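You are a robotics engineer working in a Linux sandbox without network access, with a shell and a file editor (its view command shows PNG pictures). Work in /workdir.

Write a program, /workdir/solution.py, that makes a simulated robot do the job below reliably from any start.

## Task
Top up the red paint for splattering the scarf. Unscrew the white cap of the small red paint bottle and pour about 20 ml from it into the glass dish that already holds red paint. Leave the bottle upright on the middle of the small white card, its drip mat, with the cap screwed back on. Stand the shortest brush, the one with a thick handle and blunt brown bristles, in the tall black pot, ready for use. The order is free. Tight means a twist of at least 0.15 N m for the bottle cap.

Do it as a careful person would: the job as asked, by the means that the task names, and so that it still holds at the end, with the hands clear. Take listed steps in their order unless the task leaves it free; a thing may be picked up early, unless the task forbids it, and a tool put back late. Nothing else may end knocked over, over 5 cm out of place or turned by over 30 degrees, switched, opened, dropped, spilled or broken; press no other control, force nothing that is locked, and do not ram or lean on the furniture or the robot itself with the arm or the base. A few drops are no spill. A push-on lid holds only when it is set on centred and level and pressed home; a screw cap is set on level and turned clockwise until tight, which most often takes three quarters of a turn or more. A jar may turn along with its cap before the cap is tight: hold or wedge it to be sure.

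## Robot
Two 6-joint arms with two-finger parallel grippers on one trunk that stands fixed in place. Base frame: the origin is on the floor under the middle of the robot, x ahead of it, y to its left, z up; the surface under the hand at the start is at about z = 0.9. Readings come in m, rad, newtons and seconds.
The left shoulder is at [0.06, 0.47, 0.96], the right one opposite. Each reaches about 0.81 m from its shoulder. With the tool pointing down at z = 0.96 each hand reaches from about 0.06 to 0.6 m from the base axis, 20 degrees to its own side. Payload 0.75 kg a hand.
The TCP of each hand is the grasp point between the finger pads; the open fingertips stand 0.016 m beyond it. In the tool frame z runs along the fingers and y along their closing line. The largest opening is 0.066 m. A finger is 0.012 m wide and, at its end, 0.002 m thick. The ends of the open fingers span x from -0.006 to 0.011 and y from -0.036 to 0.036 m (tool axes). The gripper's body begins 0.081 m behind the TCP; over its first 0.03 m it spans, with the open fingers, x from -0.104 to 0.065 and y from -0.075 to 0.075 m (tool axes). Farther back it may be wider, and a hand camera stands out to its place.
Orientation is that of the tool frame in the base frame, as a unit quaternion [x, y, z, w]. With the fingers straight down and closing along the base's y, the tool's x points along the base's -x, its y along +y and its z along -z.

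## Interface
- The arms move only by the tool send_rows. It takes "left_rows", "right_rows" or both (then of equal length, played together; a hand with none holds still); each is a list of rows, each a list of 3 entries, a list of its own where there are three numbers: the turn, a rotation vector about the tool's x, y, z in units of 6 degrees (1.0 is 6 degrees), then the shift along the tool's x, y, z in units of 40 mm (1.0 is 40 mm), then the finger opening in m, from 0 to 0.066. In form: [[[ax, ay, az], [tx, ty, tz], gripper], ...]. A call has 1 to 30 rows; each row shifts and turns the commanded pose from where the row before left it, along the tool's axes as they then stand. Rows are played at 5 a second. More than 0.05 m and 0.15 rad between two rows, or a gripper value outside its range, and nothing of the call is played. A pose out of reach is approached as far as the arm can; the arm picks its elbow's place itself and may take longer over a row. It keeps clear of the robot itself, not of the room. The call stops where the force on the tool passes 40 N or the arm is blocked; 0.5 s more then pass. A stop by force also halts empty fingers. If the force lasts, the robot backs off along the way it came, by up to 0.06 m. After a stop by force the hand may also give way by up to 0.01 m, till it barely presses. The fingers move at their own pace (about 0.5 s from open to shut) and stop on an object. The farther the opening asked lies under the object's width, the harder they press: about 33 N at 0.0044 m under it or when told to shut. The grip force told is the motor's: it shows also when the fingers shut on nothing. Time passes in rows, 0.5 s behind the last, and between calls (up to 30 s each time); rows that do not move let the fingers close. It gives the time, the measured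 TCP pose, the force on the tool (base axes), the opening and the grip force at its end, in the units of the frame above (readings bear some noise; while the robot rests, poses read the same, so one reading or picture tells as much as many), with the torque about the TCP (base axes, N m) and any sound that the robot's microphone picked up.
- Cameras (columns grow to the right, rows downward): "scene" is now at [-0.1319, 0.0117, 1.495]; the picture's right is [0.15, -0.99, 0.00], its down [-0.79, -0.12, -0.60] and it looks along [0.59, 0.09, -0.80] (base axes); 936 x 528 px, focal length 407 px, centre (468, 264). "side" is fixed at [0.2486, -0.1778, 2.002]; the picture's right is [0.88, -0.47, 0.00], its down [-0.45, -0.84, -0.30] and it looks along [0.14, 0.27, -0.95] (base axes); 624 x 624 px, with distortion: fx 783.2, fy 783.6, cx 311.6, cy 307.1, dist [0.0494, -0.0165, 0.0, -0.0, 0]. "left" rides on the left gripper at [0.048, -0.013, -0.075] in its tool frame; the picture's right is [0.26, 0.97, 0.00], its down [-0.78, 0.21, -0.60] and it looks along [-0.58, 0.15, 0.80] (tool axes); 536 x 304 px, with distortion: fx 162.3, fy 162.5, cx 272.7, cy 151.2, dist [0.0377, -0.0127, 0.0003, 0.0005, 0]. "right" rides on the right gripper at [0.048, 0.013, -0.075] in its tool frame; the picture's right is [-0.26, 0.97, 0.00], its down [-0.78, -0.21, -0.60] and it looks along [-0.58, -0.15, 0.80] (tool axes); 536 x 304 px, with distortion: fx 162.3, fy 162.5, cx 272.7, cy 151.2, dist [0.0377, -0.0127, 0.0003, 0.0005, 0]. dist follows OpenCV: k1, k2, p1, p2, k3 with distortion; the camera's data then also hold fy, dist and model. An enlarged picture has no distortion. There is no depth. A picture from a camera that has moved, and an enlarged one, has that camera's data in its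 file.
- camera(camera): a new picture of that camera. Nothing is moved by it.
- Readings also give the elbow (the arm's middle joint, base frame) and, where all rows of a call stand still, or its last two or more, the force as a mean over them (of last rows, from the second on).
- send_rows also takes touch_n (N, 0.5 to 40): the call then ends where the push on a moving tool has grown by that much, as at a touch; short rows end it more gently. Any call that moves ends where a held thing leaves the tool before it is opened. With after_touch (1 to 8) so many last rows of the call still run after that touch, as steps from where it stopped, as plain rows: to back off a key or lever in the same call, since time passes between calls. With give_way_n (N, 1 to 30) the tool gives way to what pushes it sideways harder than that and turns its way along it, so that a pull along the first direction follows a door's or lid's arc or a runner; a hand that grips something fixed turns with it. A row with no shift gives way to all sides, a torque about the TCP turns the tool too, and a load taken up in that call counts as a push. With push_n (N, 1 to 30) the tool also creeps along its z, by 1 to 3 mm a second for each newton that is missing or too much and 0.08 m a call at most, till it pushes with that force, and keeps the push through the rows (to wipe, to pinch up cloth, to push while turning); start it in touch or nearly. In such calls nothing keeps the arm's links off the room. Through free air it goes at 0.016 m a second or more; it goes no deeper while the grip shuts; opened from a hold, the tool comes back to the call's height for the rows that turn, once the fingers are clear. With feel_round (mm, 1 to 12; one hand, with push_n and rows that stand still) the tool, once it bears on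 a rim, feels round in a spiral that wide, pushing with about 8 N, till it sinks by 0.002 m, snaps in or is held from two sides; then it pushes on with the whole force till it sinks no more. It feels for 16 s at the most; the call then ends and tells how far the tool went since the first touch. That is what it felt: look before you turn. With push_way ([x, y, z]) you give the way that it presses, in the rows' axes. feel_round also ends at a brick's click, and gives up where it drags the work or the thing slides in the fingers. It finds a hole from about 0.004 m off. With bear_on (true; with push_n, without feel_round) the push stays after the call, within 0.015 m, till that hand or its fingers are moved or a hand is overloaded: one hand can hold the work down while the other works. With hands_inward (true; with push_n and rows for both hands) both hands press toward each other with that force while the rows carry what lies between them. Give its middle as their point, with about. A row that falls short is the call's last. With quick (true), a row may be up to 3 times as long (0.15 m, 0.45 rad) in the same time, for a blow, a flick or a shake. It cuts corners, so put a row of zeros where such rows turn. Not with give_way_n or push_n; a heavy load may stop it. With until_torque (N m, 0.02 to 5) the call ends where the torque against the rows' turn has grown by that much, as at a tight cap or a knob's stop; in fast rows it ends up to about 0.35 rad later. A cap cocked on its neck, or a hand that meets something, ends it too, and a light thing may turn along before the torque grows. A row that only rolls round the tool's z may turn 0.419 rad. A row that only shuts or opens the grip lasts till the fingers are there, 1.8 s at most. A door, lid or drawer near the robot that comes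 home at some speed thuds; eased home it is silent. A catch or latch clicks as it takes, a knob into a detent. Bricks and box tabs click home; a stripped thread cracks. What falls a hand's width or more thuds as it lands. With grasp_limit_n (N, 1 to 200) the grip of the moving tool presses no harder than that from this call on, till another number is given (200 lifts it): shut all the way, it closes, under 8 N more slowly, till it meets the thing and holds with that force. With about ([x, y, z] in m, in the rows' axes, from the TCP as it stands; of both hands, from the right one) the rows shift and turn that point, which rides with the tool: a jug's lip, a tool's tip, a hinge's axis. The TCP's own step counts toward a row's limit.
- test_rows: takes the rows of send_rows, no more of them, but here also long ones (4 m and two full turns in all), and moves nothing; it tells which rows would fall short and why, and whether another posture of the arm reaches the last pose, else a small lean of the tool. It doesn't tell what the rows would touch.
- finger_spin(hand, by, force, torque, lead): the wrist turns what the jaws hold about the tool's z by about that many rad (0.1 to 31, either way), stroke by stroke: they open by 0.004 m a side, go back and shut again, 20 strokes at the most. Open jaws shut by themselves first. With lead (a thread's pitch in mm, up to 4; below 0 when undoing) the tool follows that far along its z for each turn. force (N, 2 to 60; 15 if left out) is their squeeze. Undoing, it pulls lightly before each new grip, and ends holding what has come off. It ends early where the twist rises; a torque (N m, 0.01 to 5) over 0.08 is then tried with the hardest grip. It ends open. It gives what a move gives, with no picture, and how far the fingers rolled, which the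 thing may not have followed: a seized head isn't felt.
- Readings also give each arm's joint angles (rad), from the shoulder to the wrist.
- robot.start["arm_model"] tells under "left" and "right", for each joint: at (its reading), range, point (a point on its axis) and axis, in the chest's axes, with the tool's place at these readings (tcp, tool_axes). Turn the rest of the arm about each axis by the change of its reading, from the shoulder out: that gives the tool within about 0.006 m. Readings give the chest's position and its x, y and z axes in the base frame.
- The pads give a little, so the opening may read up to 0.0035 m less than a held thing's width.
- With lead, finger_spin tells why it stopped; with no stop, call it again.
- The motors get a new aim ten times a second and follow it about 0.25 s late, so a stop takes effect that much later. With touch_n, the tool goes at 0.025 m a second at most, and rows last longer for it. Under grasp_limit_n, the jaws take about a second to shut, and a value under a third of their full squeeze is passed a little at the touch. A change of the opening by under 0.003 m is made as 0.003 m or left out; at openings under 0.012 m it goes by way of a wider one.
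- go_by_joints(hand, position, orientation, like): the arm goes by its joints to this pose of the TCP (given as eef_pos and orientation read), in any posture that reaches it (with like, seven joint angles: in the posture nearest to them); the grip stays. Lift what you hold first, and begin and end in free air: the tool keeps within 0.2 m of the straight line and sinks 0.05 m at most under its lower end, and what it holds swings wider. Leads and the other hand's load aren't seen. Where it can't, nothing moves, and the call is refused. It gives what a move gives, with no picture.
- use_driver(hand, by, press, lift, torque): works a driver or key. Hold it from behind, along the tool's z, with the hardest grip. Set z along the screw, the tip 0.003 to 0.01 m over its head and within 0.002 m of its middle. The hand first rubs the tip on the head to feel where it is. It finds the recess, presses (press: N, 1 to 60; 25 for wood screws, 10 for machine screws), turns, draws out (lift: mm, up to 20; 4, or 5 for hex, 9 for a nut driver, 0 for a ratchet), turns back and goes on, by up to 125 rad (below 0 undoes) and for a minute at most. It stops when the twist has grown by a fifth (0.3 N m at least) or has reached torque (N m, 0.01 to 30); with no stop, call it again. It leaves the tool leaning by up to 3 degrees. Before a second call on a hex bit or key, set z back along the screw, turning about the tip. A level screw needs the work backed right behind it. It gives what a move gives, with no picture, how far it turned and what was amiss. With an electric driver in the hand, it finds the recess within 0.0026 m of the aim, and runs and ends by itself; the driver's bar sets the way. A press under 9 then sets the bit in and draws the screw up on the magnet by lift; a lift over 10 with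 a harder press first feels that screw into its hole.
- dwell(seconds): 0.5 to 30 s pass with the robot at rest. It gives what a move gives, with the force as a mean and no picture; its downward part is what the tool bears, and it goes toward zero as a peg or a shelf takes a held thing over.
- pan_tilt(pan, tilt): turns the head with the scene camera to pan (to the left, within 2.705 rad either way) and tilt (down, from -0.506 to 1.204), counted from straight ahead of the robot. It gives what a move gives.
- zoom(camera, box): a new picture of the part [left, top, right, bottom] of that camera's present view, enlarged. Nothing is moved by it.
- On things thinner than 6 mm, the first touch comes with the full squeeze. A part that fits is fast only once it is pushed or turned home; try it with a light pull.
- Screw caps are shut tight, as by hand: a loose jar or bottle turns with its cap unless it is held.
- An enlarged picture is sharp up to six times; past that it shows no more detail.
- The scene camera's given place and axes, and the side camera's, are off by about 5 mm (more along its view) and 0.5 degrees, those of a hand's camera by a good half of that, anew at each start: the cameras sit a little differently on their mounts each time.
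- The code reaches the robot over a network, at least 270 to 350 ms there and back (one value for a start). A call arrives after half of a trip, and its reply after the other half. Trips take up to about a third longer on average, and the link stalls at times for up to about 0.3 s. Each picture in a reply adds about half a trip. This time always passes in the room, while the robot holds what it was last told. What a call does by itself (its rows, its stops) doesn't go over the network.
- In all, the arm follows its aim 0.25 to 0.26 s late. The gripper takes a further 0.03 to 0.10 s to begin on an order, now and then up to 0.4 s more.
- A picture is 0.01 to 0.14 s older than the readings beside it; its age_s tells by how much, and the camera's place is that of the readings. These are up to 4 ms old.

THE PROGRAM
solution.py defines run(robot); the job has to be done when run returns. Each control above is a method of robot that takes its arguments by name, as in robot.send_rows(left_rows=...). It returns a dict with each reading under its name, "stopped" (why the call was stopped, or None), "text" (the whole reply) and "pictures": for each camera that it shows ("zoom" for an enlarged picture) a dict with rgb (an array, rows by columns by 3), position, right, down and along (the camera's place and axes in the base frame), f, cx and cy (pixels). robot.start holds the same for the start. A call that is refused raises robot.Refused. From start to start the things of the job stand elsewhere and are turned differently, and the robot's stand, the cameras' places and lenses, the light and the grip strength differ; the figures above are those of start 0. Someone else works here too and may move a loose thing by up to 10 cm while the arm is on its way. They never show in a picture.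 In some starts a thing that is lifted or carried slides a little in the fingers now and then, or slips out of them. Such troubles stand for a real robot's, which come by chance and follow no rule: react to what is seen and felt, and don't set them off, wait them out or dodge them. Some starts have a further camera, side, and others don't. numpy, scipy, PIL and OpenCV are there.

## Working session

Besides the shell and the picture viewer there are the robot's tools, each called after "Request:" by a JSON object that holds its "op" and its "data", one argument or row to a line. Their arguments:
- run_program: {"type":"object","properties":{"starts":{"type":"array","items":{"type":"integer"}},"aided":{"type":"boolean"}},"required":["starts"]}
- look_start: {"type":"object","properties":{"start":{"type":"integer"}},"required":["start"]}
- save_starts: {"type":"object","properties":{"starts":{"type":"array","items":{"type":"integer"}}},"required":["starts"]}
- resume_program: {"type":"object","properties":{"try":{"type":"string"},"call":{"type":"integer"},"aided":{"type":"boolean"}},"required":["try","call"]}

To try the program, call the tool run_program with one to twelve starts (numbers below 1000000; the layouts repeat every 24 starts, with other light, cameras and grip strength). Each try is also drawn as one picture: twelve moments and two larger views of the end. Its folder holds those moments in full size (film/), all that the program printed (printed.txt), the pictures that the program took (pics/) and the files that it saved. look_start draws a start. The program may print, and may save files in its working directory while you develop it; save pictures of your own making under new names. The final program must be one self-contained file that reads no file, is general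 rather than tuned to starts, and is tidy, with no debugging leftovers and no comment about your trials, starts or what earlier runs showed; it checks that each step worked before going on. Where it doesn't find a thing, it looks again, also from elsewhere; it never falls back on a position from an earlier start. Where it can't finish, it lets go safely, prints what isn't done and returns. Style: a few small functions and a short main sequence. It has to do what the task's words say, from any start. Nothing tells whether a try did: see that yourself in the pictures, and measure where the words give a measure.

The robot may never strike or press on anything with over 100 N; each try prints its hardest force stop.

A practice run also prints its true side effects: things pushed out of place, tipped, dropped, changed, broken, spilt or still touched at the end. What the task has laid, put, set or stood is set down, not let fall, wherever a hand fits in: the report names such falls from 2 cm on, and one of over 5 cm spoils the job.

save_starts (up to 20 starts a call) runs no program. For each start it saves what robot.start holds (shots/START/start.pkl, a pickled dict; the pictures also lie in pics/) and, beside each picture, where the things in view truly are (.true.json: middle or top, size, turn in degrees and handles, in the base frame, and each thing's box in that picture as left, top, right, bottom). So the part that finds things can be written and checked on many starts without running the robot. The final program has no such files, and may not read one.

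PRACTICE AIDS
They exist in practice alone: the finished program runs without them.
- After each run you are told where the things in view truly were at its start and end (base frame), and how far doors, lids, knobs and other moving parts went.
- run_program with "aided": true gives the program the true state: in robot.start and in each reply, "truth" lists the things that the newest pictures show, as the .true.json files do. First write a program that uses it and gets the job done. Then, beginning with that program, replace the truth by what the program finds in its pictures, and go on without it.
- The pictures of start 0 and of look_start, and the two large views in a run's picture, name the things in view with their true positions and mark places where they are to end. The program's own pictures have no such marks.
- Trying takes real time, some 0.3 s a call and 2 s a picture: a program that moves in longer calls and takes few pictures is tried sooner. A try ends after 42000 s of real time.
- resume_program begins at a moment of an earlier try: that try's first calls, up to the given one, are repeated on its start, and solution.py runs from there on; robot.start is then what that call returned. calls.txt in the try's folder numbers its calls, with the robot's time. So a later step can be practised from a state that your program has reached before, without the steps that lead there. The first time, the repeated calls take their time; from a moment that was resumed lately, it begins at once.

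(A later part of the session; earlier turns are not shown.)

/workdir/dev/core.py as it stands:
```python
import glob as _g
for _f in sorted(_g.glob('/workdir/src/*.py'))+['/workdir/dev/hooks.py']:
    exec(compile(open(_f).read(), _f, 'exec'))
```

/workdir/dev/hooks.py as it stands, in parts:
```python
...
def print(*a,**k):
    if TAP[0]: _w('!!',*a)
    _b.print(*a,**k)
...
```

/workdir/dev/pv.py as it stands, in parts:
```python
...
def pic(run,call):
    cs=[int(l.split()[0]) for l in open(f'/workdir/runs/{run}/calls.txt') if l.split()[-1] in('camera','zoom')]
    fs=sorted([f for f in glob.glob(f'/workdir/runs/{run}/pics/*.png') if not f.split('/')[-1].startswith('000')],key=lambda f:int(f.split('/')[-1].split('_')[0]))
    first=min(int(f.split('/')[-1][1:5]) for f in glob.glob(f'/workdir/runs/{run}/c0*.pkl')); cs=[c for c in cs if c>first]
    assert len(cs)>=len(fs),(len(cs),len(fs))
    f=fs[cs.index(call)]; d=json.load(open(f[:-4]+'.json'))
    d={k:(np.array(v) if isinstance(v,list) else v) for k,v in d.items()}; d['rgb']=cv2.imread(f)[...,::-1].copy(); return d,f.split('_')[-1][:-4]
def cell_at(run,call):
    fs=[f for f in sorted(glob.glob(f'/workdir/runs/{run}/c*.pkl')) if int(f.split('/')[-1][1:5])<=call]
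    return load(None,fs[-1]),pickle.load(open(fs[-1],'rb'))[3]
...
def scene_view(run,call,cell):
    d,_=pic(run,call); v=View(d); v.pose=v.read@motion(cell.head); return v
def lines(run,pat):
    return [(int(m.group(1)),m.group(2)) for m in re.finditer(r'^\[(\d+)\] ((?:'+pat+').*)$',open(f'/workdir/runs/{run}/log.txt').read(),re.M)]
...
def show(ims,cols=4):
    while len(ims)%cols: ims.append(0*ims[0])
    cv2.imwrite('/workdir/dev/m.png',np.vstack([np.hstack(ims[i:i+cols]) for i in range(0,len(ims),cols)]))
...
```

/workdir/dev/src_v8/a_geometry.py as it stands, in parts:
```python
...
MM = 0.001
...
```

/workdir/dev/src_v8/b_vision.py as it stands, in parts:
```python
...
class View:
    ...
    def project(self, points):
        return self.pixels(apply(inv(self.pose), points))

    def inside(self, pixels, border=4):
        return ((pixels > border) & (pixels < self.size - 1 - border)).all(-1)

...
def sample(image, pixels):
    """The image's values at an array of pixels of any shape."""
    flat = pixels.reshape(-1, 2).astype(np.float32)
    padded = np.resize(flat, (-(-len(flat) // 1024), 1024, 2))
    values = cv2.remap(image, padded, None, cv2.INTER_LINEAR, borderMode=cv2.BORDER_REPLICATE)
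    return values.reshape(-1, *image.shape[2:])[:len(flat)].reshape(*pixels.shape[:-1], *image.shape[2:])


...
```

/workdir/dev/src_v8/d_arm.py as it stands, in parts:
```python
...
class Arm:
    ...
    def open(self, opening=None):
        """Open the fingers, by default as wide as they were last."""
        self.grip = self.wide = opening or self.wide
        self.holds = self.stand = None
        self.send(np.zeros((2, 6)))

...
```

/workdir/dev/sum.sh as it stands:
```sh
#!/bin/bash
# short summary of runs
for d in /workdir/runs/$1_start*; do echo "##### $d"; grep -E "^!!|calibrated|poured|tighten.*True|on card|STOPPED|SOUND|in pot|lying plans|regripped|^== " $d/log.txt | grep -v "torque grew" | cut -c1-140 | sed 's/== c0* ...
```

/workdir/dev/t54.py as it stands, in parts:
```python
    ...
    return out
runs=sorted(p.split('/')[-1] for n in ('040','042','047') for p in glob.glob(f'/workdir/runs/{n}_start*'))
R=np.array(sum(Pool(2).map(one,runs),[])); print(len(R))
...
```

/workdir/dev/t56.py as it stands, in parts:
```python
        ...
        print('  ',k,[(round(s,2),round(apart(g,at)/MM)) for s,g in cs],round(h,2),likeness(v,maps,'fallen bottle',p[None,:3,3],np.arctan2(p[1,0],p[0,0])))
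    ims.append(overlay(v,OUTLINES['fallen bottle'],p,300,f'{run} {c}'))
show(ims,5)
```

```bash
cd /workdir; cp -r src dev/src_v8; dev/sum.sh 049; grep -vE "search|\] line" runs/049_start120/log.txt | cut -c1-210 | sed -n '/_pour call/,$p' | head -150
```

```text
##### /workdir/runs/049_start114
<prepare@>;[71] calibrated 0.852 [0.09201 0.1149 0.1311 0.112];<stand_brush@71>;[74] in pot [ 4.1  7.8 16.2 18.5 19.8 20.6];[85] lying plans brush 0.01598 0.02595;[201] in pot [ 10.4  19.3  30.3  60.9 100.4 132.7];<open_bottle@201>;<pour@327>;[340] p 0;[349] p 0.1191;[358] p 2.121;[367] p 11.33;[376] p 17.93;[385] p 20.7;<close_bottle@385>;[414] regripped 0.0288;[469] send_rows STOPPED: stopped in row 10 (right hand): it sank and bears again, or is held from two sides; the commanded pose is now the m;[483] tighten 4.738 0.5319 True;<free_hands@491>;<place_bottle@499>;[510] on card 157.7;[570] on card 0.2824;!! The job is done.;
##### /workdir/runs/049_start115
<prepare@>;[108] calibrated 0.8698 [0.05446 0.261 0.1852 0.1111];<stand_brush@108>;[112] in pot [ 6.8 13.  21.5 23.3 24.3 25.1];[131] lying plans brush 0.01459 0.01424;[187] in pot [  9.7  24.8  98.  147.3 169.5 176.7];<open_bottle@187>;<pour@317>;[330] p 0;[339] p -0.08221;[348] p 0.06188;[357] p 2.768;[366] p 12.35;[375] p 18.2;<close_bottle@375>;[407] regripped 0.0285;[473] tighten 4.735 0.4926 True;<free_hands@481>;<place_bottle@489>;[507] on card 148.2;[570] on card 2.31;!! The job is done.;
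##### /workdir/runs/049_start116
<prepare@>;[76] calibrated 0.8075 [0.03224 81.99 0.3756 0.1578];!! prepare: the calibration does not agree with the pictures;<prepare@78>;[147] calibrated 0.8744 [0.03571 0.09088 0.1737 0.2848];<stand_brush@147>;[150] in pot [ 5.8  7.2 16.2 19.4 20.3 21. ];[158] lying plans brush 0.02621 0;[200] in pot [  9.8  16.   26.4  53.1  70.7 100.7];<open_bottle@200>;<pour@320>;[334] p 0;[343] p -0.04425;[352] p -0.01521;[361] p 2.746;[370] p 12.43;[379] p 18.21;<close_bottle@379>;[406] regripped 0.0284;[469] tighten 4.747 0.6403 True;<free_hands@477>;<place_bottle@495>;[501] on card 158.1;[553] on card 0.3024;!! The job is done.;
##### /workdir/runs/049_start117
<prepare@>;[100] calibrated 0.8131 [0.002688 0.02705 2.578 0.08572];<stand_brush@100>;[103] in pot [ 2.7  6.9 10.7 11.3 11.6 12. ];[118] lying plans brush 0.01291 0.01255;[142] send_rows STOPPED: stopped in row 13 (right hand): the held thing left the tool; the commanded pose is now the measured one;!! stand_brush: the right arm was stopped (stopped in row 13 (right hand): the held thing left the tool; the commanded pose is now the measu;<stand_brush@149>;[152] in pot [ 2.6  6.9 10.4 11.1 11.4 11.7];[167] lying plans brush 0 0.01171;[283] in pot [ 7.3 12.8 47.  56.8 64.6 74. ];<open_bottle@283>;<pour@416>;[429] p 0;[438] p 0.1424;[447] p 0.09589;[456] p 2.99;[465] p 12.81;[474] p 18.46;<close_bottle@474>;[503] regripped 0.0288;[570] tighten 4.826 0.2087 True;[584] tighten 5.18 0.5275 True;<free_hands@592>;<place_bottle@600>;[615] on card 154.4;[679] on card 1.798;!! The job is done.;
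##### /workdir/runs/049_start118
<prepare@>;[94] calibrated 0.8598 [0.1612 0.2169 0.03539 0.1661];<stand_brush@94>;[97] in pot [ 4.6  7.9 15.9 18.  18.8 19.6];[112] lying plans brush 0.02615 0;[162] in pot [ 8.5 12.3 25.5 33.5 42.4 71.6];<open_bottle@162>;<pour@285>;[299] p 0;[308] p -0.0534;[317] p 0.1004;[326] p 3.355;[335] p 12.79;[344] p 19.18;<close_bottle@344>;[370] regripped 0.0294;[434] tighten 4.77 0.441 True;<free_hands@442>;<place_bottle@451>;[463] on card 153.6;[520] on card 1.565;!! The job is done.;
##### /workdir/runs/049_start119
<prepare@>;[85] calibrated 0.7991 [0.06242 0.5075 0.1144 0.6137];<stand_brush@85>;[88] in pot [ 3.8  6.6 15.  16.4 16.9 17.3];[96] lying plans brush 0.02617 0;[141] in pot [ 8.5 13.1 21.9 41.9 51.8 86.5];<open_bottle@141>;<pour@257>;[270] p 0;[279] p -0.069;[288] p 0.1824;[297] p 11.33;[326] regripped 0.0287;[333] p 11.29;[342] p 13.33;[351] p 17.69;[360] p 19.79;<close_bottle@360>;[388] regripped 0.0287;[442] send_rows STOPPED: stopped in row 10 (right hand): it sank and bears again, or is held from two sides; the commanded pose is now the m;[467] tighten 4.838 0.5631 True;<free_hands@475>;<place_bottle@483>;[490] on card 155.1;[550] on card 0.1802;!! The job is done.;
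##### /workdir/runs/049_start120
<prepare@>;[85] calibrated 0.8278 [0.1062 0.125 2.707 0.31];<stand_brush@85>;[88] in pot [ 2.2  6.4 12.  13.3 14.  14.5];[95] lying plans brush 0.015 0.02563;[199] in pot [ 6.2 11.6 17.2 33.6 63.5 75.5];<open_bottle@199>;<pour@321>;[335] p 0;[344] p -0.002813;[353] p -0.02317;[362] p 6.124;[392] regripped 0.0283;[400] p 6.22;[432] send_rows STOPPED: stopped in row 1 (left hand): the force on the tool passed its limit at 40 N (the readings are from after the stop);!! pour: the bottle does not stand where it was put;<pour@440>;[542] p 6.106;[551] p 12.38;[560] p 18.42;<close_bottle@560>;[593] regripped 0.0283;[658] tighten 4.77 0.4155 True;<free_hands@666>;<place_bottle@675>;[683] on card 303.8;[735] on card 12.33;!! place_bottle: the bottle is not on the middle of the card;<place_bottle@737>;[744] on card 12.32;[799] on card 1.643;!! The job is done.;
##### /workdir/runs/049_start121
<prepare@>;[93] calibrated 0.8706 [0.0132 0.0637 0.1505 0.1908];<stand_brush@93>;[96] in pot [ 2.4  4.3 11.1 13.1 14.4 15.4];[104] lying plans brush 0 0.02585;[131] send_rows STOPPED: stopped in row 9 (right hand): the held thing left the tool; the commanded pose is now the measured one;!! stand_brush: the right arm was stopped (stopped in row 9 (right hand): the held thing left the tool; the commanded pose is now the measur;<stand_brush@137>;[140] in pot [ 2.5  4.2 10.9 12.7 13.5 14.2];[148] lying plans brush 0.01006 0.0261;[248] in pot [10.7 17.9 41.6 57.3 80.5 92.1];<open_bottle@248>;<pour@360>;[373] p 0;[382] p -0.1963;[391] p -0.1288;[400] p 4.782;[409] p 14.65;[418] p 19.24;<close_bottle@418>;[442] regripped 0.0293;[511] tighten 4.741 0.453 True;<free_hands@519>;<place_bottle@527>;[534] on card 153;[589] on card 1.125;!! The job is done.;
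##### /workdir/runs/049_start122
<prepare@>;[76] calibrated 0.8233 [0.07418 0.146 0.09495 0.1201];<stand_brush@76>;[79] in pot [ 4.6  8.4 15.5 17.5 18.7 19.5];[93] lying plans brush 0.02508 0;!! stand_brush: the brush is not where it was;<stand_brush@109>;[112] in pot [ 4.5  8.2 15.7 18.  19.  20. ];[120] lying plans brush 0.02508 0;[164] in pot [ 11.1  20.7  42.1  64.1 106.4 127.4];<open_bottle@164>;<pour@284>;[297] p 0;[306] p 0.05179;[315] p 0.01654;[324] p 6.83;[333] p 16.97;[342] p 17.48;[351] p 21.31;<close_bottle@351>;[380] regripped 0.0293;[450] tighten 4.918 0.4286 True;<free_hands@458>;<place_bottle@466>;[474] on card 167;[537] on card 2.102;!! The job is done.;
##### /workdir/runs/049_start123
<prepare@>;[71] calibrated 0.8726 [0.01614 0.1107 0.2462 0.117];<stand_brush@71>;[74] in pot [ 4.7 10.1 18.9 20.6 21.8 22.7];[81] lying plans brush 0.004063 0.02586;[188] in pot [ 10.1  22.2  60.6  86.6 115.3 128.9];<open_bottle@188>;<pour@293>;[306] p 0;[315] p -0.04949;[324] p -0.07913;[333] p 6.274;[342] p 15.59;[351] p 19.92;<close_bottle@351>;[382] regripped 0.0286;[451] tighten 4.879 0.4156 True;<free_hands@459>;<place_bottle@467>;[473] on card 210.4;[525] on card 0.7458;!! The job is done.;
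##### /workdir/runs/049_start128
<prepare@>;[92] calibrated 0.8565 [0.04901 0.2632 0.2334 0.6054];<stand_brush@92>;[96] in pot [ 4.7  8.7 14.8 16.3 17.1 17.8];[108] lying plans brush 0.0263 0;[158] in pot [ 11.4  23.1  51.   74.9 107.9 119.8];<open_bottle@158>;<pour@279>;[293] p 0;[302] p -0.1134;[311] p 0.02888;[320] p 5.238;[329] p 15.43;[338] p 18.99;<close_bottle@338>;[366] regripped 0.0281;[430] tighten 4.732 0.6214 True;<free_hands@438>;<place_bottle@453>;[466] on card 162.2;[525] on card 1.658;!! The job is done.;
##### /workdir/runs/049_start129
<prepare@>;[77] calibrated 0.8535 [0.1156 0.03365 0.1753 0.06499];<stand_brush@77>;[81] in pot [ 4.5  8.1 19.3 21.5 22.2 22.7];[92] lying plans brush 0.02645 0;[139] in pot [ 11.1  17.1  44.8  69.1  76.9 106.7];<open_bottle@139>;<pour@254>;[267] p 0;[276] p 0.08025;[285] p 0.1101;[294] p 10.55;[303] p 18.15;<close_bottle@303>;[329] regripped 0.0288;[387] tighten 4.816 0.5892 True;<free_hands@395>;<place_bottle@411>;[418] on card 152.9;[473] on card 0.4376;!! The job is done.;
== c0321_pour call 321 t 623.3
[331] pour plan 0.01104 0.03067 [ 0. 70.]
[335] level 0.9302 [[16.9 10.77] [24.6 5.173] [27.1 5.989]]
[335] poured 0
[337] slide 1.5 0.9556
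[337] base -2.948 -2.455 0.0276 None
[340] slide -2 0.9409
[340] ready 43 0.8988 -0.002 [False False]
[342] tilt 76 [-1.   1.9 -0.8 -6.1  2.2 -0. ] None
[344] level 0.907 [[16.9 10.78] [24.6 5.197] [27.1 5.925]]
[344] poured -0.002813
[346] slide -1.5 0.964
[346] base -1.449 -4.406 0.0269 None
[349] slide -0.5 0.9438
[349] ready 43 0.9092 -0.0005 [False False]
[351] tilt 82 [-1.3  1.9 -0.1  0.  -2.1 -3.4] None
[353] level 0.907 [[16.9 10.88] [24.7 5.087] [27.1 5.887]]
[353] poured -0.02317
[355] slide 0 0.9626
[355] base -1.449 -4.406 0.0269 None
[358] slide -0.5 0.9389
[358] ready 43 0.9056 -0.0005 [False False]
[360] tilt 88 [ 0.5  0.9 -2.1 -5.8 -0.3 -2.2] None
[362] level 0.907 [[18.9 11.26] [24.3 5.118] [27.1 6.101]]
[362] poured 6.124
[364] slide 2 0.9465
[364] base -3.448 -5.329 0.0266 None
[370] slide 0 0.9468
[370] base -3.448 -5.329 0.0266 None
[385] sink left 14.07 [ 0.1 -1.1  0.1] n=9 (0.0 -0.3 16.0) (0.0 -0.2 12.6) (-0.2 -0.1 10.8) (-0.2 -0.2 10.7) (-0.3 -0.1 10.7) (-0.3 -0.3 10.7) (-0.5 -0.4 10.7)
[387] regrip [-4.4  2.3] [-4.3  1.6] 0.873 None
[392] regripped 0.0283
[396] pour plan 0.01104 0.03068 [ 0. 70.]
[400] level 0.9535 [[19 11.21] [24.6 5.272] [27.1 5.964]]
[400] poured 6.22
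[402] slide 10 0.5363
[402] base 23.99 -33.2 0.0164 None
[408] slide -4 0.2966
[408] base 24 -33.19 0.0164 None
[432] send_rows STOPPED: stopped in row 1 (left hand): the force on the tool passed its limit at 40 N (the readings are from after the stop); the commanded pose is now the measured one
[432] sink left 31.61 [ 0.6 -3.3 -0.8] n=13 (-0.0 0.2 30.9) (0.1 0.2 30.8) (0.4 0.9 30.8) (0.4 0.9 30.7) (0.2 0.6 30.5) (0.2 0.4 30.5) (-0.5 0.3 30.5)
[434] regrip [0. 0.] [ 2.8 -1.6] 0 None
!! pour: the bottle does not stand where it was put
== c0440_pour call 440 t 855.8
[453] look bottle [[[ 1.9 -2.5] 0.9032]]
[460] look bottle [[[-0.196  0.312] 0.7065]]
[471] grasp bottle left 0.0297 32.7
[476] held open bottle [ -1.8   0.5  -0.6  -1.1 -19.6   1.7] 0.8365 None
[480] held open bottle [ 0.   0.1 -0.   0.8 -1.2 -1.2] 0.8706 None
[500] sink left 17.75 [-0.037 -0.394 -0.517] n=11 (-0.4 -0.2 20.8) (-0.3 -0.1 19.7) (-0.3 -0.3 19.6) (-0.7 -0.7 18.5) (-0.4 -0.6 18.5) (-0.3 0.0 15.5) (-0.3 -0.2 15.0)
[521] look bottle [[[ 0.    -0.235] 0.75] [[ 0.019 -0.054] 0.8785]]
[530] look bottle [[[-0.     0.157] 0.6739] [[0.007 0.181] 0.8598]]
[534] grasp bottle left 0.0283 33.3
[538] pour plan 0.01103 0.03119 [ 0. 70.]
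[542] level 0.907 [[18.9 11.11] [24.3 5.184] [27.1 6.036]]
[542] poured 6.106
[544] slide 3 0.9512
[544] base -2.998 -0.09965 0.0283 None
[547] slide -2 0.8223
[547] ready 41 0.8848 -0.002 [False False]
[549] tilt 90.36 [-2.6  2.8  0.  -7.6  0.5 -1.7] None
[551] level 0.907 [[20.9 12] [23.9 5.122] [27.2 6.061]]
[551] poured 12.38
[553] slide -4 0.9708
[553] base 0.9994 -0.8239 0.028 None
[556] slide -1.5 0.84
[556] ready 44 0.9035 -0.0015 [False False]
[558] tilt 93.21 [-0.6  2.3 -0.7 -3.1  1.1 -6.6] None
[560] level 0.907 [[22.9 12.66] [27.2 6.028]]
[560] poured 18.42
== c0560_close_bottle call 560 t 1079.0
[567] slide 0.5 0.9654
[567] base 0.4997 -0.8405 0.028 None
[582] sink left 12.33 [ 0.1 -1.3 -0.7] n=10 (0.4 -0.1 16.4) (0.3 0.0 14.2) (-0.1 0.1 11.2) (-0.1 0.1 10.7) (-0.3 -0.2 10.3) (-0.4 -0.5 10.2) (-0.7 -0.9 9.8)
[584] regrip [-2.6  1.8] [-2.6  0. ] 0.8841 None
[593] regripped 0.0283
[596] held cap [  2.7  -0.6 -10.4   0.8 -16.4  -0.2] 0.6353 None
[611] pair [0.6735 0.5203] [ 2.5 -2.7 38.2] [-0.011  0.013  1.   ] [-0.031 -0.011  0.999] 0.9053
[618] pair [0.593 0.8857] [-2.8  0.  27.8] [0.013 0.023 1.   ] [ 0.003 -0.005  1.   ] 0.9063
[619] sink right 0 [ 0.023 -0.109  0.003] n=0 
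[624] pair [0.6134 0.8671] [-3.3 -1.  23.7] [0.006 0.017 1.   ] [ 0.006 -0.005  1.   ] 0.9064
[638] sink right 5.63 [-0.3  1.6 -0.1] n=12 (-0.4 -0.0 5.3) (-0.4 0.1 5.0) (0.1 0.1 4.2) (-0.5 -0.5 2.5) (0.9 -0.5 0.6) (1.0 -0.3 0.4) (-0.1 -0.3 -0.5)
[643] pair [0.6075 0.7943] [ 0.1 -0.5 10. ] [-0.013  0.008  1.   ] [-0.016 -0.013  1.   ] 0.9057
[650] sink right 1.785 [0.295 0.292 0.366] n=6 (-0.6 0.0 4.6) (-0.7 0.0 4.3) (-0.1 0.5 4.1) (0.1 0.2 2.5) (0.1 0.3 1.6) (0.7 -0.4 -0.1)
[655] pair [0.573 0.8369] [0.3 0.3 2.1] [0.016 0.001 1.   ] [-0.015 -0.02   1.   ] 0.9054
[656] tighten 2.993 0.06787 False
[657] send_rows STOPPED: stopped in row 20 (right hand): the torque grew by the amount asked; the commanded pose is now the measured one
[658] tighten 4.77 0.4155 True
[663] pair [0.6125 0.8444] [ 0.566  0.131 -0.546] [-0.002  0.003  1.   ] [-0.013 -0.016  1.   ] 0.9026
== c0666_free_hands call 666 t 1230.9
== c0675_place_bottle call 675 t 1267.8
[683] on card 303.8
[688] look bottle [[[-1.3 -0.6] 0.9062]]
[696] look bottle [[[ 0.189 -0.567] 0.9255]]
[701] grasp bottle left 0.0273 33.6
[707] held bottle [-1.4  0.6  1.3  2.7  6.1  4.6] 0.6962 None
[711] held bottle [  5.3   0.1 -10.3  -0.9 118.9  -1.3] 0.5882 None
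[724] sink left 16.61 [-0.921 -0.999 -0.428] n=9 (-0.0 0.4 16.0) (-0.4 -0.0 15.3) (-0.1 -0.3 13.8) (0.2 -0.6 13.8) (0.2 -0.1 13.7) (0.2 0.1 13.7) (0.2 0.2 13.7)
[735] on card 12.33
!! place_bottle: the bottle is not on the middle of the card
== c0737_place_bottle call 737 t 1369.5
[744] on card 12.32
[749] look bottle [[[ 0.877 -0.349] 0.8333]]
[757] look bottle [[[ 0.505 -0.441] 0.7789]]
[764] grasp bottle left 0.029 32.8
[769] held bottle [ 1.1  0.5 -1.1  6.2 -5.7 -2.9] 0.7943 None
[773] held bottle [-0.1  0.3 -0.4  2.   1.3 -0.9] 0.8 None
[788] sink left 10.02 [ 0.  -1.5 -0.1] n=11 (-0.6 -0.2 11.5) (-0.4 0.1 9.6) (-0.3 -0.2 8.0) (0.2 -0.6 7.6) (-0.5 -0.1 3.4) (-0.1 -0.5 3.4) (0.8 -1.3 3.3)
[799] on card 1.643
!! The job is done.
```

View /workdir/runs/049_start120/film.png

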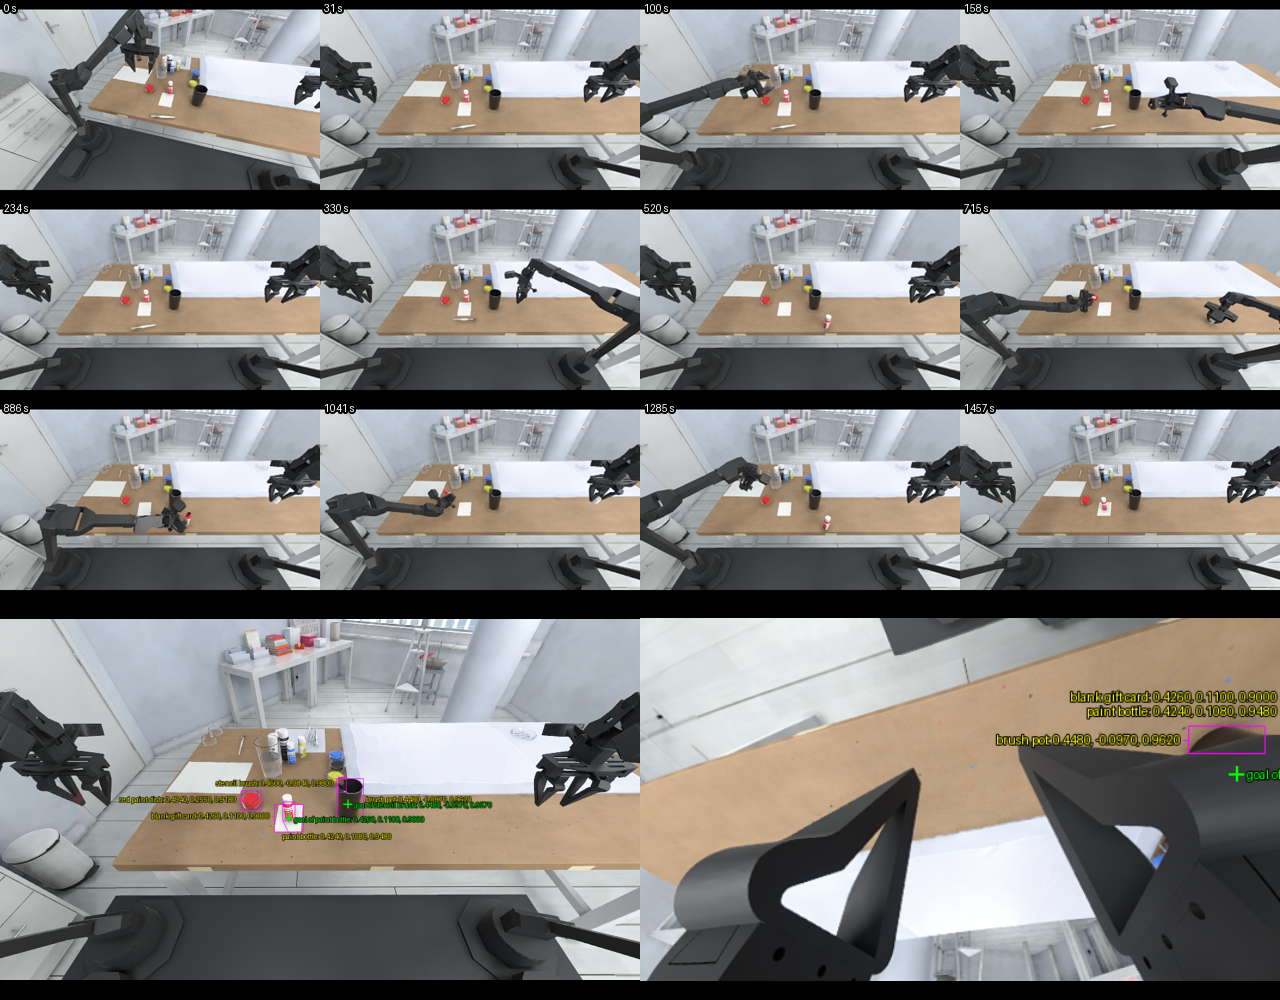

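```bash
cd /workdir; sed -n '/^\[387\]/,/c0440/p' runs/049_start120/log.txt | cut -c1-200; sed -n '388,436p' runs/049_start120/calls.txt | tr '\n' ';'; cd dev; cat > t57.py <<'E'
from pv import *
run='049_start120'
cs=[int(l.split()[0]) for l in open(f'/workdir/runs/{run}/calls.txt') if l.split()[-1] in('camera','zoom') and 362<int(l.split()[0])<447]
ims=[]
for c in cs[:12]:
    d,n=pic(run,c); im=cv2.resize(d['rgb'][...,::-1],(624,352)); cv2.putText(im,f'{c} {n}',(5,20),0,.7,(0,255,255),2); ims.append(im)
show(ims,3)
E
python t57.py
```

```text
[387] regrip [-4.4  2.3] [-4.3  1.6] 0.873 None
[391] line left [-0.5  0.5  1.6]
[392] regripped 0.0283
[394] line left [-2.2  0.1  0.1]
[396] search dish 0.8449 [0.494 0.254] (dish 0.98 0.86 0.93)
[396] pour plan 0.01104 0.03068 [ 0. 70.]
[399] line left [-1.3  2.6 -1.9]
[400] level 0.9535 [[19 11.21] [24.6 5.272] [27.1 5.964]]
[400] poured 6.22
[402] slide 10 0.5363
[402] base 23.99 -33.2 0.0164 None
[406] line left [-0.6 -2.5 -8.2]
[408] slide -4 0.2966
[408] base 24 -33.19 0.0164 None
[418] line left [-0.2  0.   7.4]
[432] send_rows STOPPED: stopped in row 1 (left hand): the force on the tool passed its limit at 40 N (the readings are from after the stop); the commanded pose is now the measured one
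[432] sink left 31.61 [ 0.6 -3.3 -0.8] n=13 (-0.0 0.2 30.9) (0.1 0.2 30.8) (0.4 0.9 30.8) (0.4 0.9 30.7) (0.2 0.6 30.5) (0.2 0.4 30.5) (-0.5 0.3 30.5)
[434] regrip [0. 0.] [ 2.8 -1.6] 0 None
!! pour: the bottle does not stand where it was put
== c0440_pour call 440 t 855.8
388 762.6 s send_rows;389 763.8 s send_rows;390 764.9 s send_rows;391 766.1 s send_rows;392 767.8 s send_rows;393 769.6 s send_rows;394 770.7 s send_rows;395 771.1 s zoom;396 771.8 s zoom;397 779.5 s send_rows;398 782.6 s send_rows;399 783.6 s send_rows;400 784.0 s zoom;401 785.7 s dwell;402 786.1 s camera;403 793.2 s send_rows;404 796.3 s send_rows;405 797.5 s send_rows;406 798.6 s send_rows;407 800.1 s dwell;408 800.5 s camera;409 802.4 s send_rows;410 803.5 s send_rows;411 804.6 s send_rows;412 805.9 s send_rows;413 806.9 s send_rows;414 808.0 s send_rows;415 809.1 s send_rows;416 810.2 s send_rows;417 811.4 s send_rows;418 812.5 s send_rows;419 813.6 s send_rows;420 814.7 s send_rows;421 815.9 s send_rows;422 816.9 s send_rows;423 818.0 s send_rows;424 819.2 s send_rows;425 820.4 s send_rows;426 821.5 s send_rows;427 822.5 s send_rows;428 823.6 s send_rows;429 824.7 s send_rows;430 825.8 s send_rows;431 826.9 s send_rows;432 828.2 s send_rows;433 830.3 s send_rows;434 830.7 s zoom;435 832.4 s dwell;436 833.8 s dwell;
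```

View /workdir/dev/m.png

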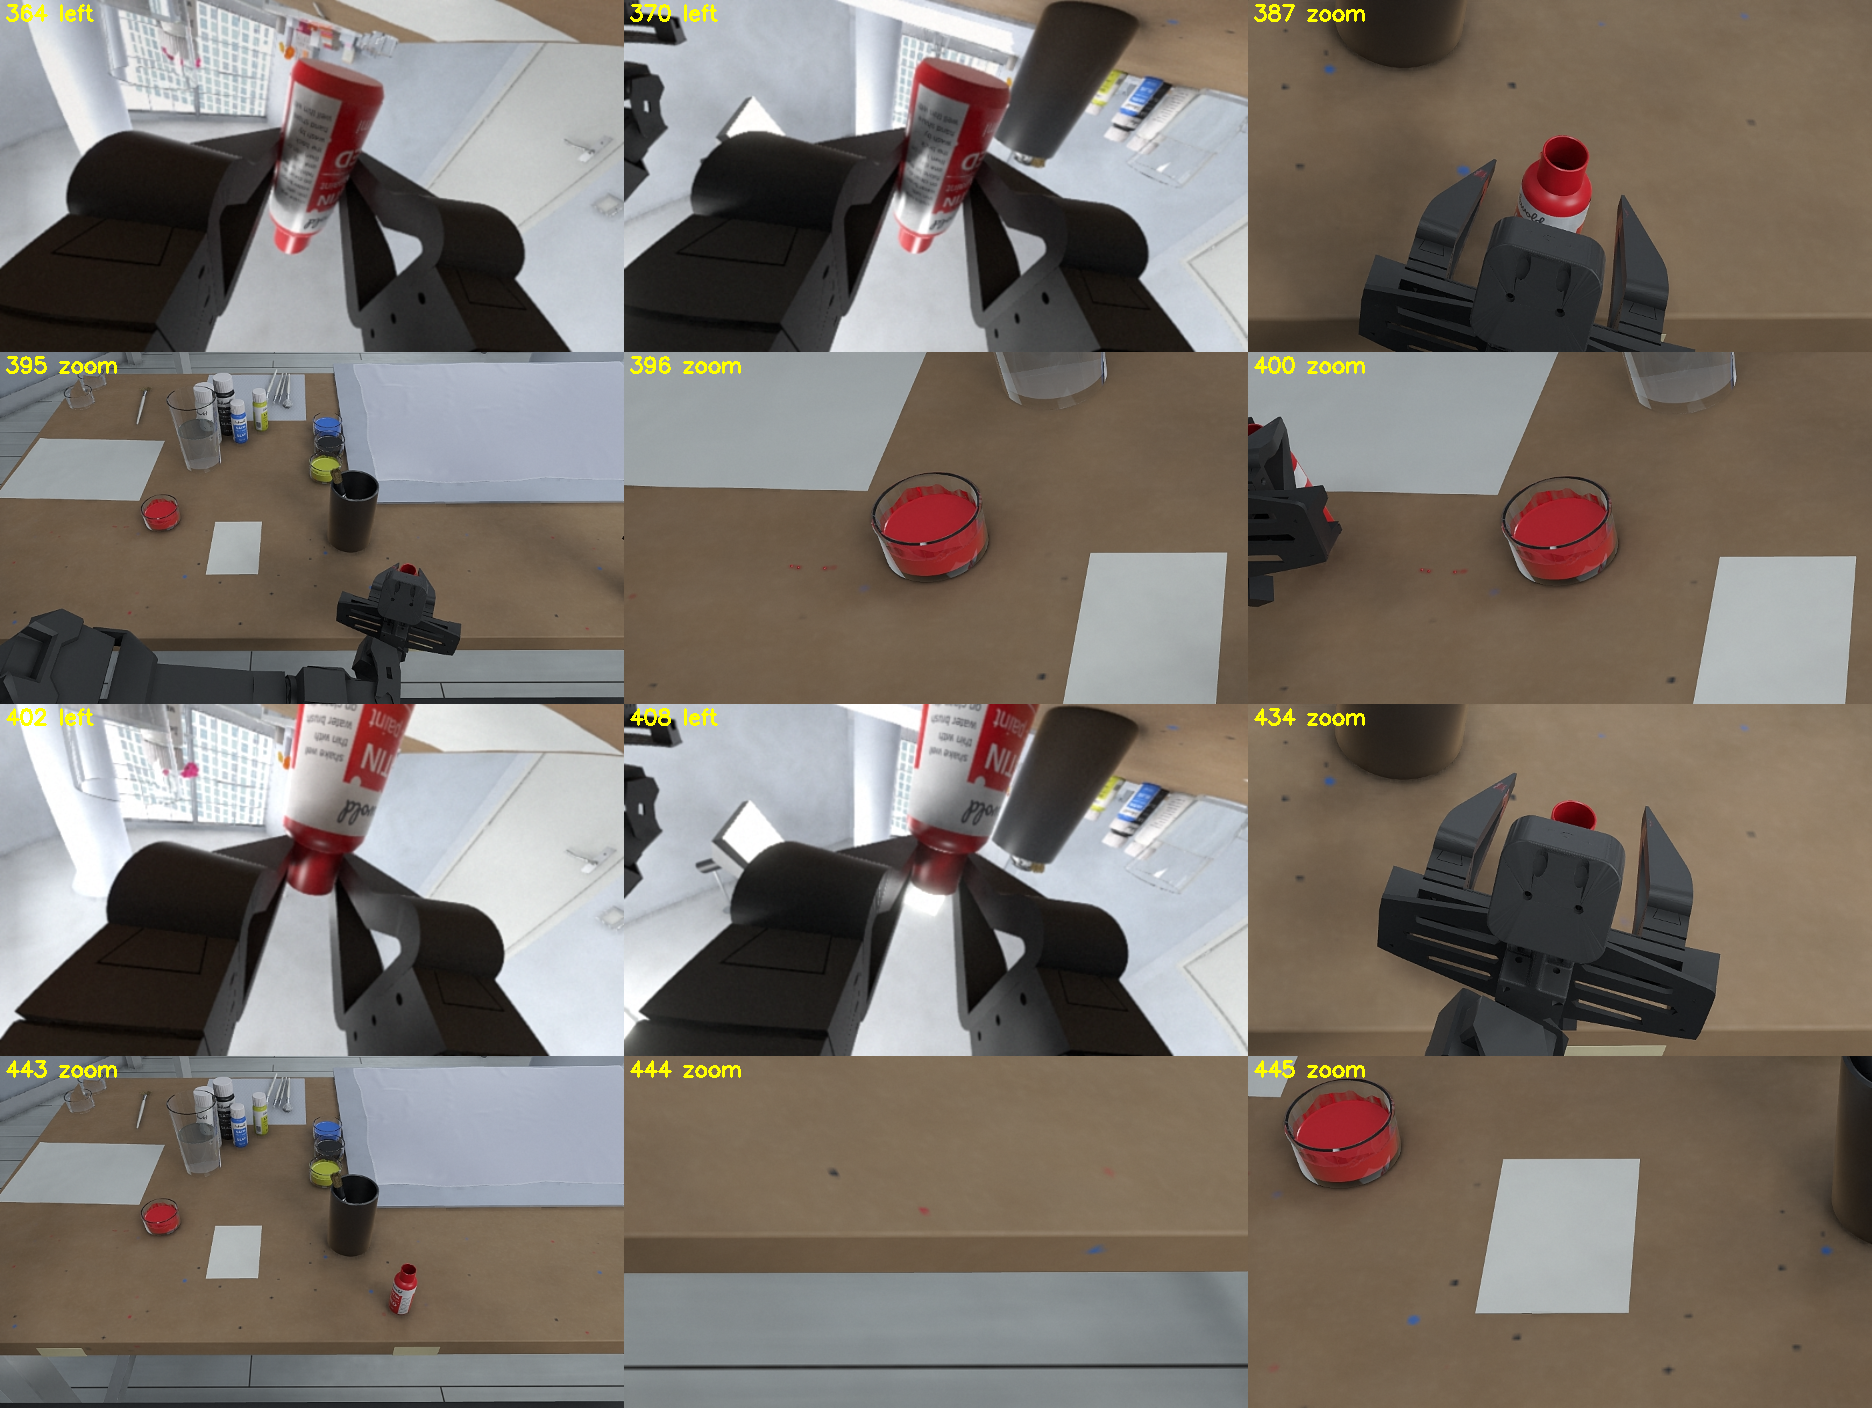

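```bash
cd /workdir/dev; cat > t58.py <<'E'
from pv import *
ims=[]
for run in ('049_start120','049_start122','049_start129','049_start114'):
    L=lines(run,'search dish'); cell,_=cell_at(run,9999)
    for c,_ in (L[1],L[-1]):
        v=scene_view(run,c,cell); im=cv2.resize(v.rgb[...,::-1],(624,352)); cv2.putText(im,f'{run} {c}',(5,20),0,.7,(0,255,255),2); ims.append(im)
show(ims,2)
E
python t58.py; grep -n "cell.grip\|self.grip\|\.stand\b" ../src/*.py | cut -c1-170
```

```text
../src/d_arm.py:43:        self.grip = self.wide = OPEN
../src/d_arm.py:44:        self.holds, self.in_hand, self.width, self.stand = None, np.eye(4), OPEN, None
../src/d_arm.py:52:        if self.stand is not None:
../src/d_arm.py:113:        rows = [[(v[3:] / (6 * DEG)).tolist(), (v[:3] / 0.04).tolist(), self.grip] for v in steps]
../src/d_arm.py:181:        self.grip = self.wide = opening or self.wide
../src/d_arm.py:182:        self.holds = self.stand = None
../src/d_arm.py:186:        self.grip = 0.0
../src/d_arm.py:192:        if self.grip or self.opening < max(self.width / 2, 0.004):
../src/d_arm.py:193:            self.holds = self.stand = None
../src/e_cell.py:21:        self.spot, self.grip = None, None
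../src/h_bottle.py:70:    arm.holds, arm.stand, cell.grip = "bottle", arm.pose, arm.in_hand
../src/h_bottle.py:87:    arm.in_hand = arm.in_hand @ shift(z=(arm.in_hand - cell.grip)[0, 3] - OUT_OF_VIEW if slide is None else slide)
../src/h_bottle.py:88:    down, _, outwards = (arm.in_hand - cell.grip)[:3, 3]
../src/h_bottle.py:100:        return shift(*(arm.stand @ (cell.grip - arm.in_hand))[:3, 3]) @ above(arm.stand, height)
../src/h_bottle.py:103:        arm.line(above(arm.stand, POUR_LIFT), 0.015, 0.01)
../src/h_bottle.py:115:    stand, guess = arm.stand, shift(*(arm.thing - arm.stand @ cell.grip)[:2, 3]) @ cell.spot
../src/h_bottle.py:125:    arm.holds, arm.stand, arm.in_hand, cell.places["bottle"] = "bottle", stand, cell.grip, place
../src/j_pour.py:102:    arm.line(above(arm.stand, POUR_LIFT), 0.015, 0.01)
../src/k_main.py:18:            if arm.holds and arm.holds != "cap" and arm.stand is None:
../src/k_main.py:29:    if cell.left.stand is not None:
```

View /workdir/dev/m.png

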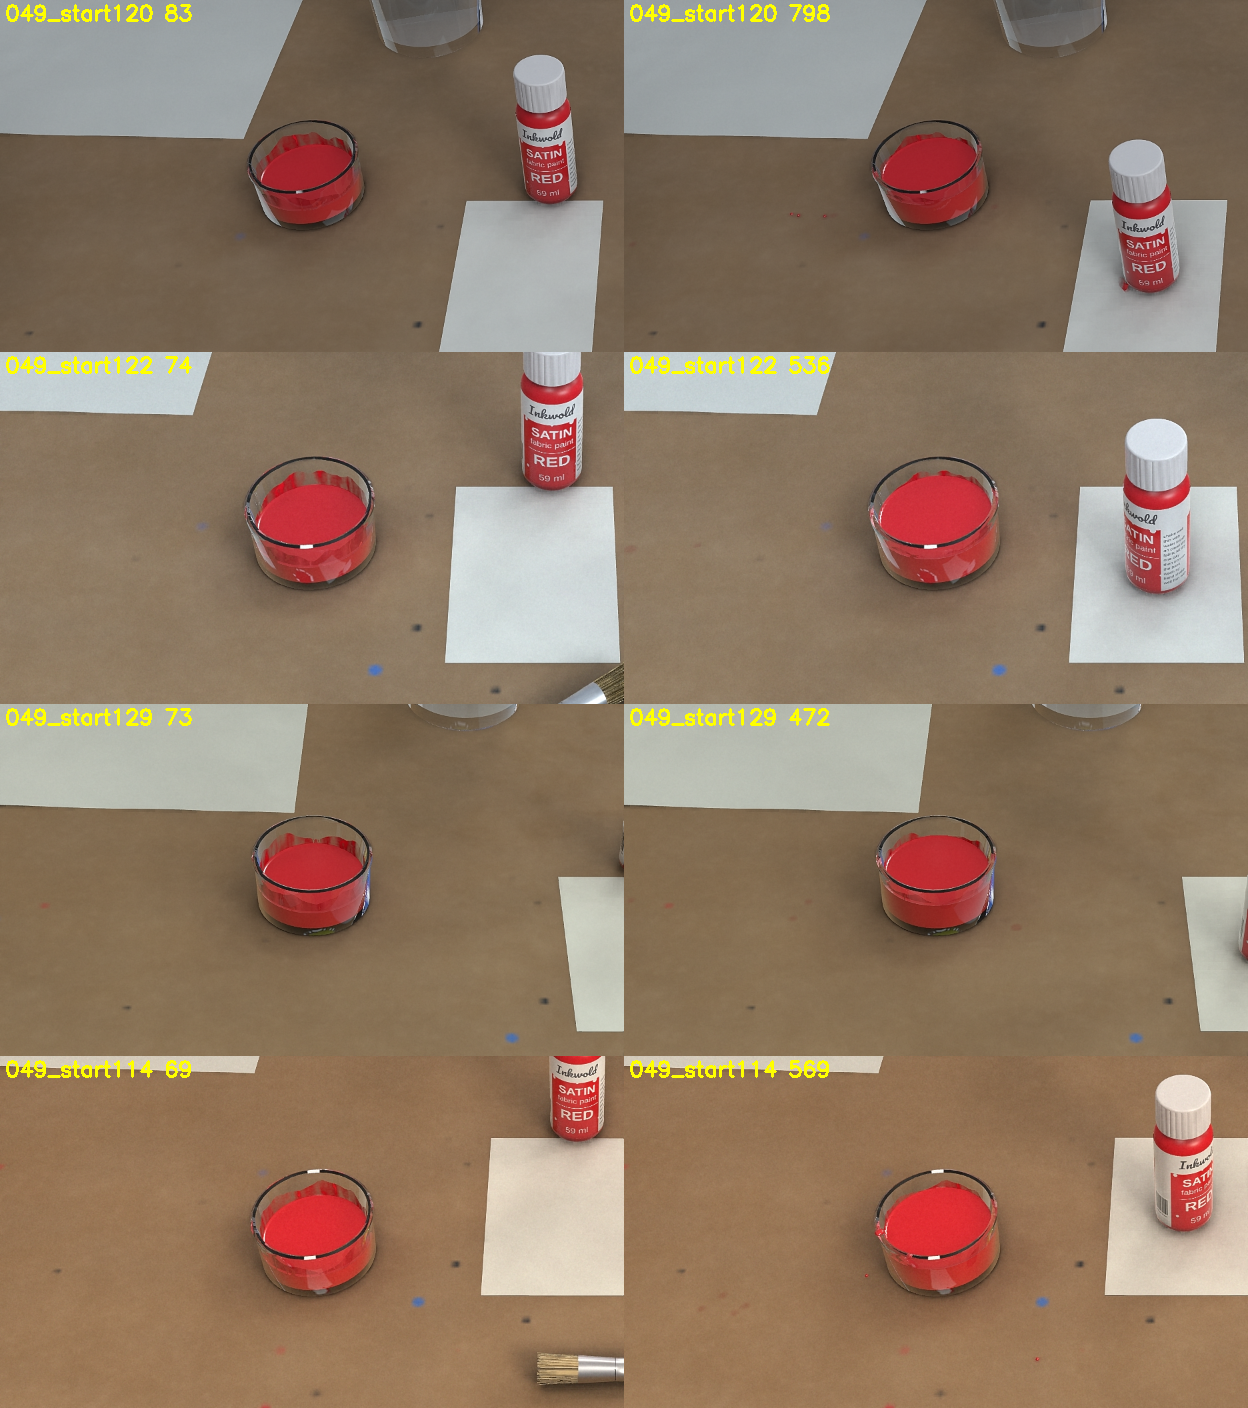

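```bash
cd /workdir/dev; cat > t59.py <<'E'
from pv import *
res=[]
for run in sorted(p.split('/')[-1] for n in ('040','042','047','049') for p in glob.glob(f'/workdir/runs/{n}_start*')):
    try:
        L=lines(run,'search dish'); cell,_=cell_at(run,9999); P=lines(run,'poured')
        if len(P)<2: continue
        a,b=(scene_view(run,c,cell) for c in (L[1][0],L[-1][0]))
    except Exception as e: print(run,repr(e)); continue
    d=cell.places['dish'][:3,3]; X,Y=np.meshgrid(np.arange(80,-80,-.5),np.arange(150,-150,-.5),indexing='ij')
    pts=d+np.stack([X,Y,0*X],-1)*MM
    A,B=(sample(v.lab,v.project(pts)) for v in (a,b)); da=B[...,1]-A[...,1]; da-=np.median(da)
    ok=a.inside(a.project(pts))&b.inside(b.project(pts))&(A[...,1]-np.median(A[...,1])<6)&(np.hypot(X-25,Y)>50)&(np.hypot(X,Y)>40)
    m=((da>3.5)&ok).astype(np.uint8); n,lab,st,_=cv2.connectedComponentsWithStats(m)
    ar=[s[4]/4 for s in st[1:] if 6<s[4]<1200 and max(s[2],s[3])<3*min(s[2],s[3])+6]
    im=sample(b.rgb,b.project(pts))[...,::-1].copy(); cv2.putText(im,f'{run} {sum(ar):.0f}',(5,20),0,.6,(0,255,255),2)
    res.append((sum(ar),len(ar),run,im))
res.sort(key=lambda r:-r[0]); print([(round(r[0]),r[1],r[2][4:]) for r in res]); show([r[3] for r in res[:12]],3)
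E
python t59.py
```

```text
[(483, 15, 'start45'), (387, 3, 'start123'), (339, 9, 'start102'), (328, 6, 'start111'), (295, 2, 'start48'), (285, 7, 'start120'), (283, 2, 'start30'), (256, 11, 'start114'), (154, 3, 'start42'), (115, 3, 'start50'), (98, 6, 'start52'), (92, 5, 'start35'), (90, 9, 'start49'), (84, 8, 'start40'), (75, 6, 'start121'), (62, 4, 'start119'), (60, 6, 'start41'), (53, 10, 'start110'), (51, 7, 'start112'), (44, 3, 'start129'), (42, 3, 'start43'), (34, 2, 'start116'), (32, 2, 'start44'), (30, 1, 'start128'), (28, 2, 'start46'), (28, 3, 'start113'), (27, 2, 'start105'), (26, 3, 'start47'), (23, 1, 'start118'), (21, 1, 'start36'), (20, 1, 'start39'), (20, 2, 'start104'), (20, 3, 'start106'), (16, 2, 'start115'), (14, 2, 'start51'), (12, 2, 'start107'), (9, 1, 'start53'), (8, 1, 'start31'), (7, 2, 'start117'), (6, 3, 'start109'), (4, 1, 'start34'), (3, 1, 'start122'), (0, 0, 'start32'), (0, 0, 'start33'), (0, 0, 'start37'), (0, 0, 'start38'), (0, 0, 'start103'), (0, 0, 'start108')]
```

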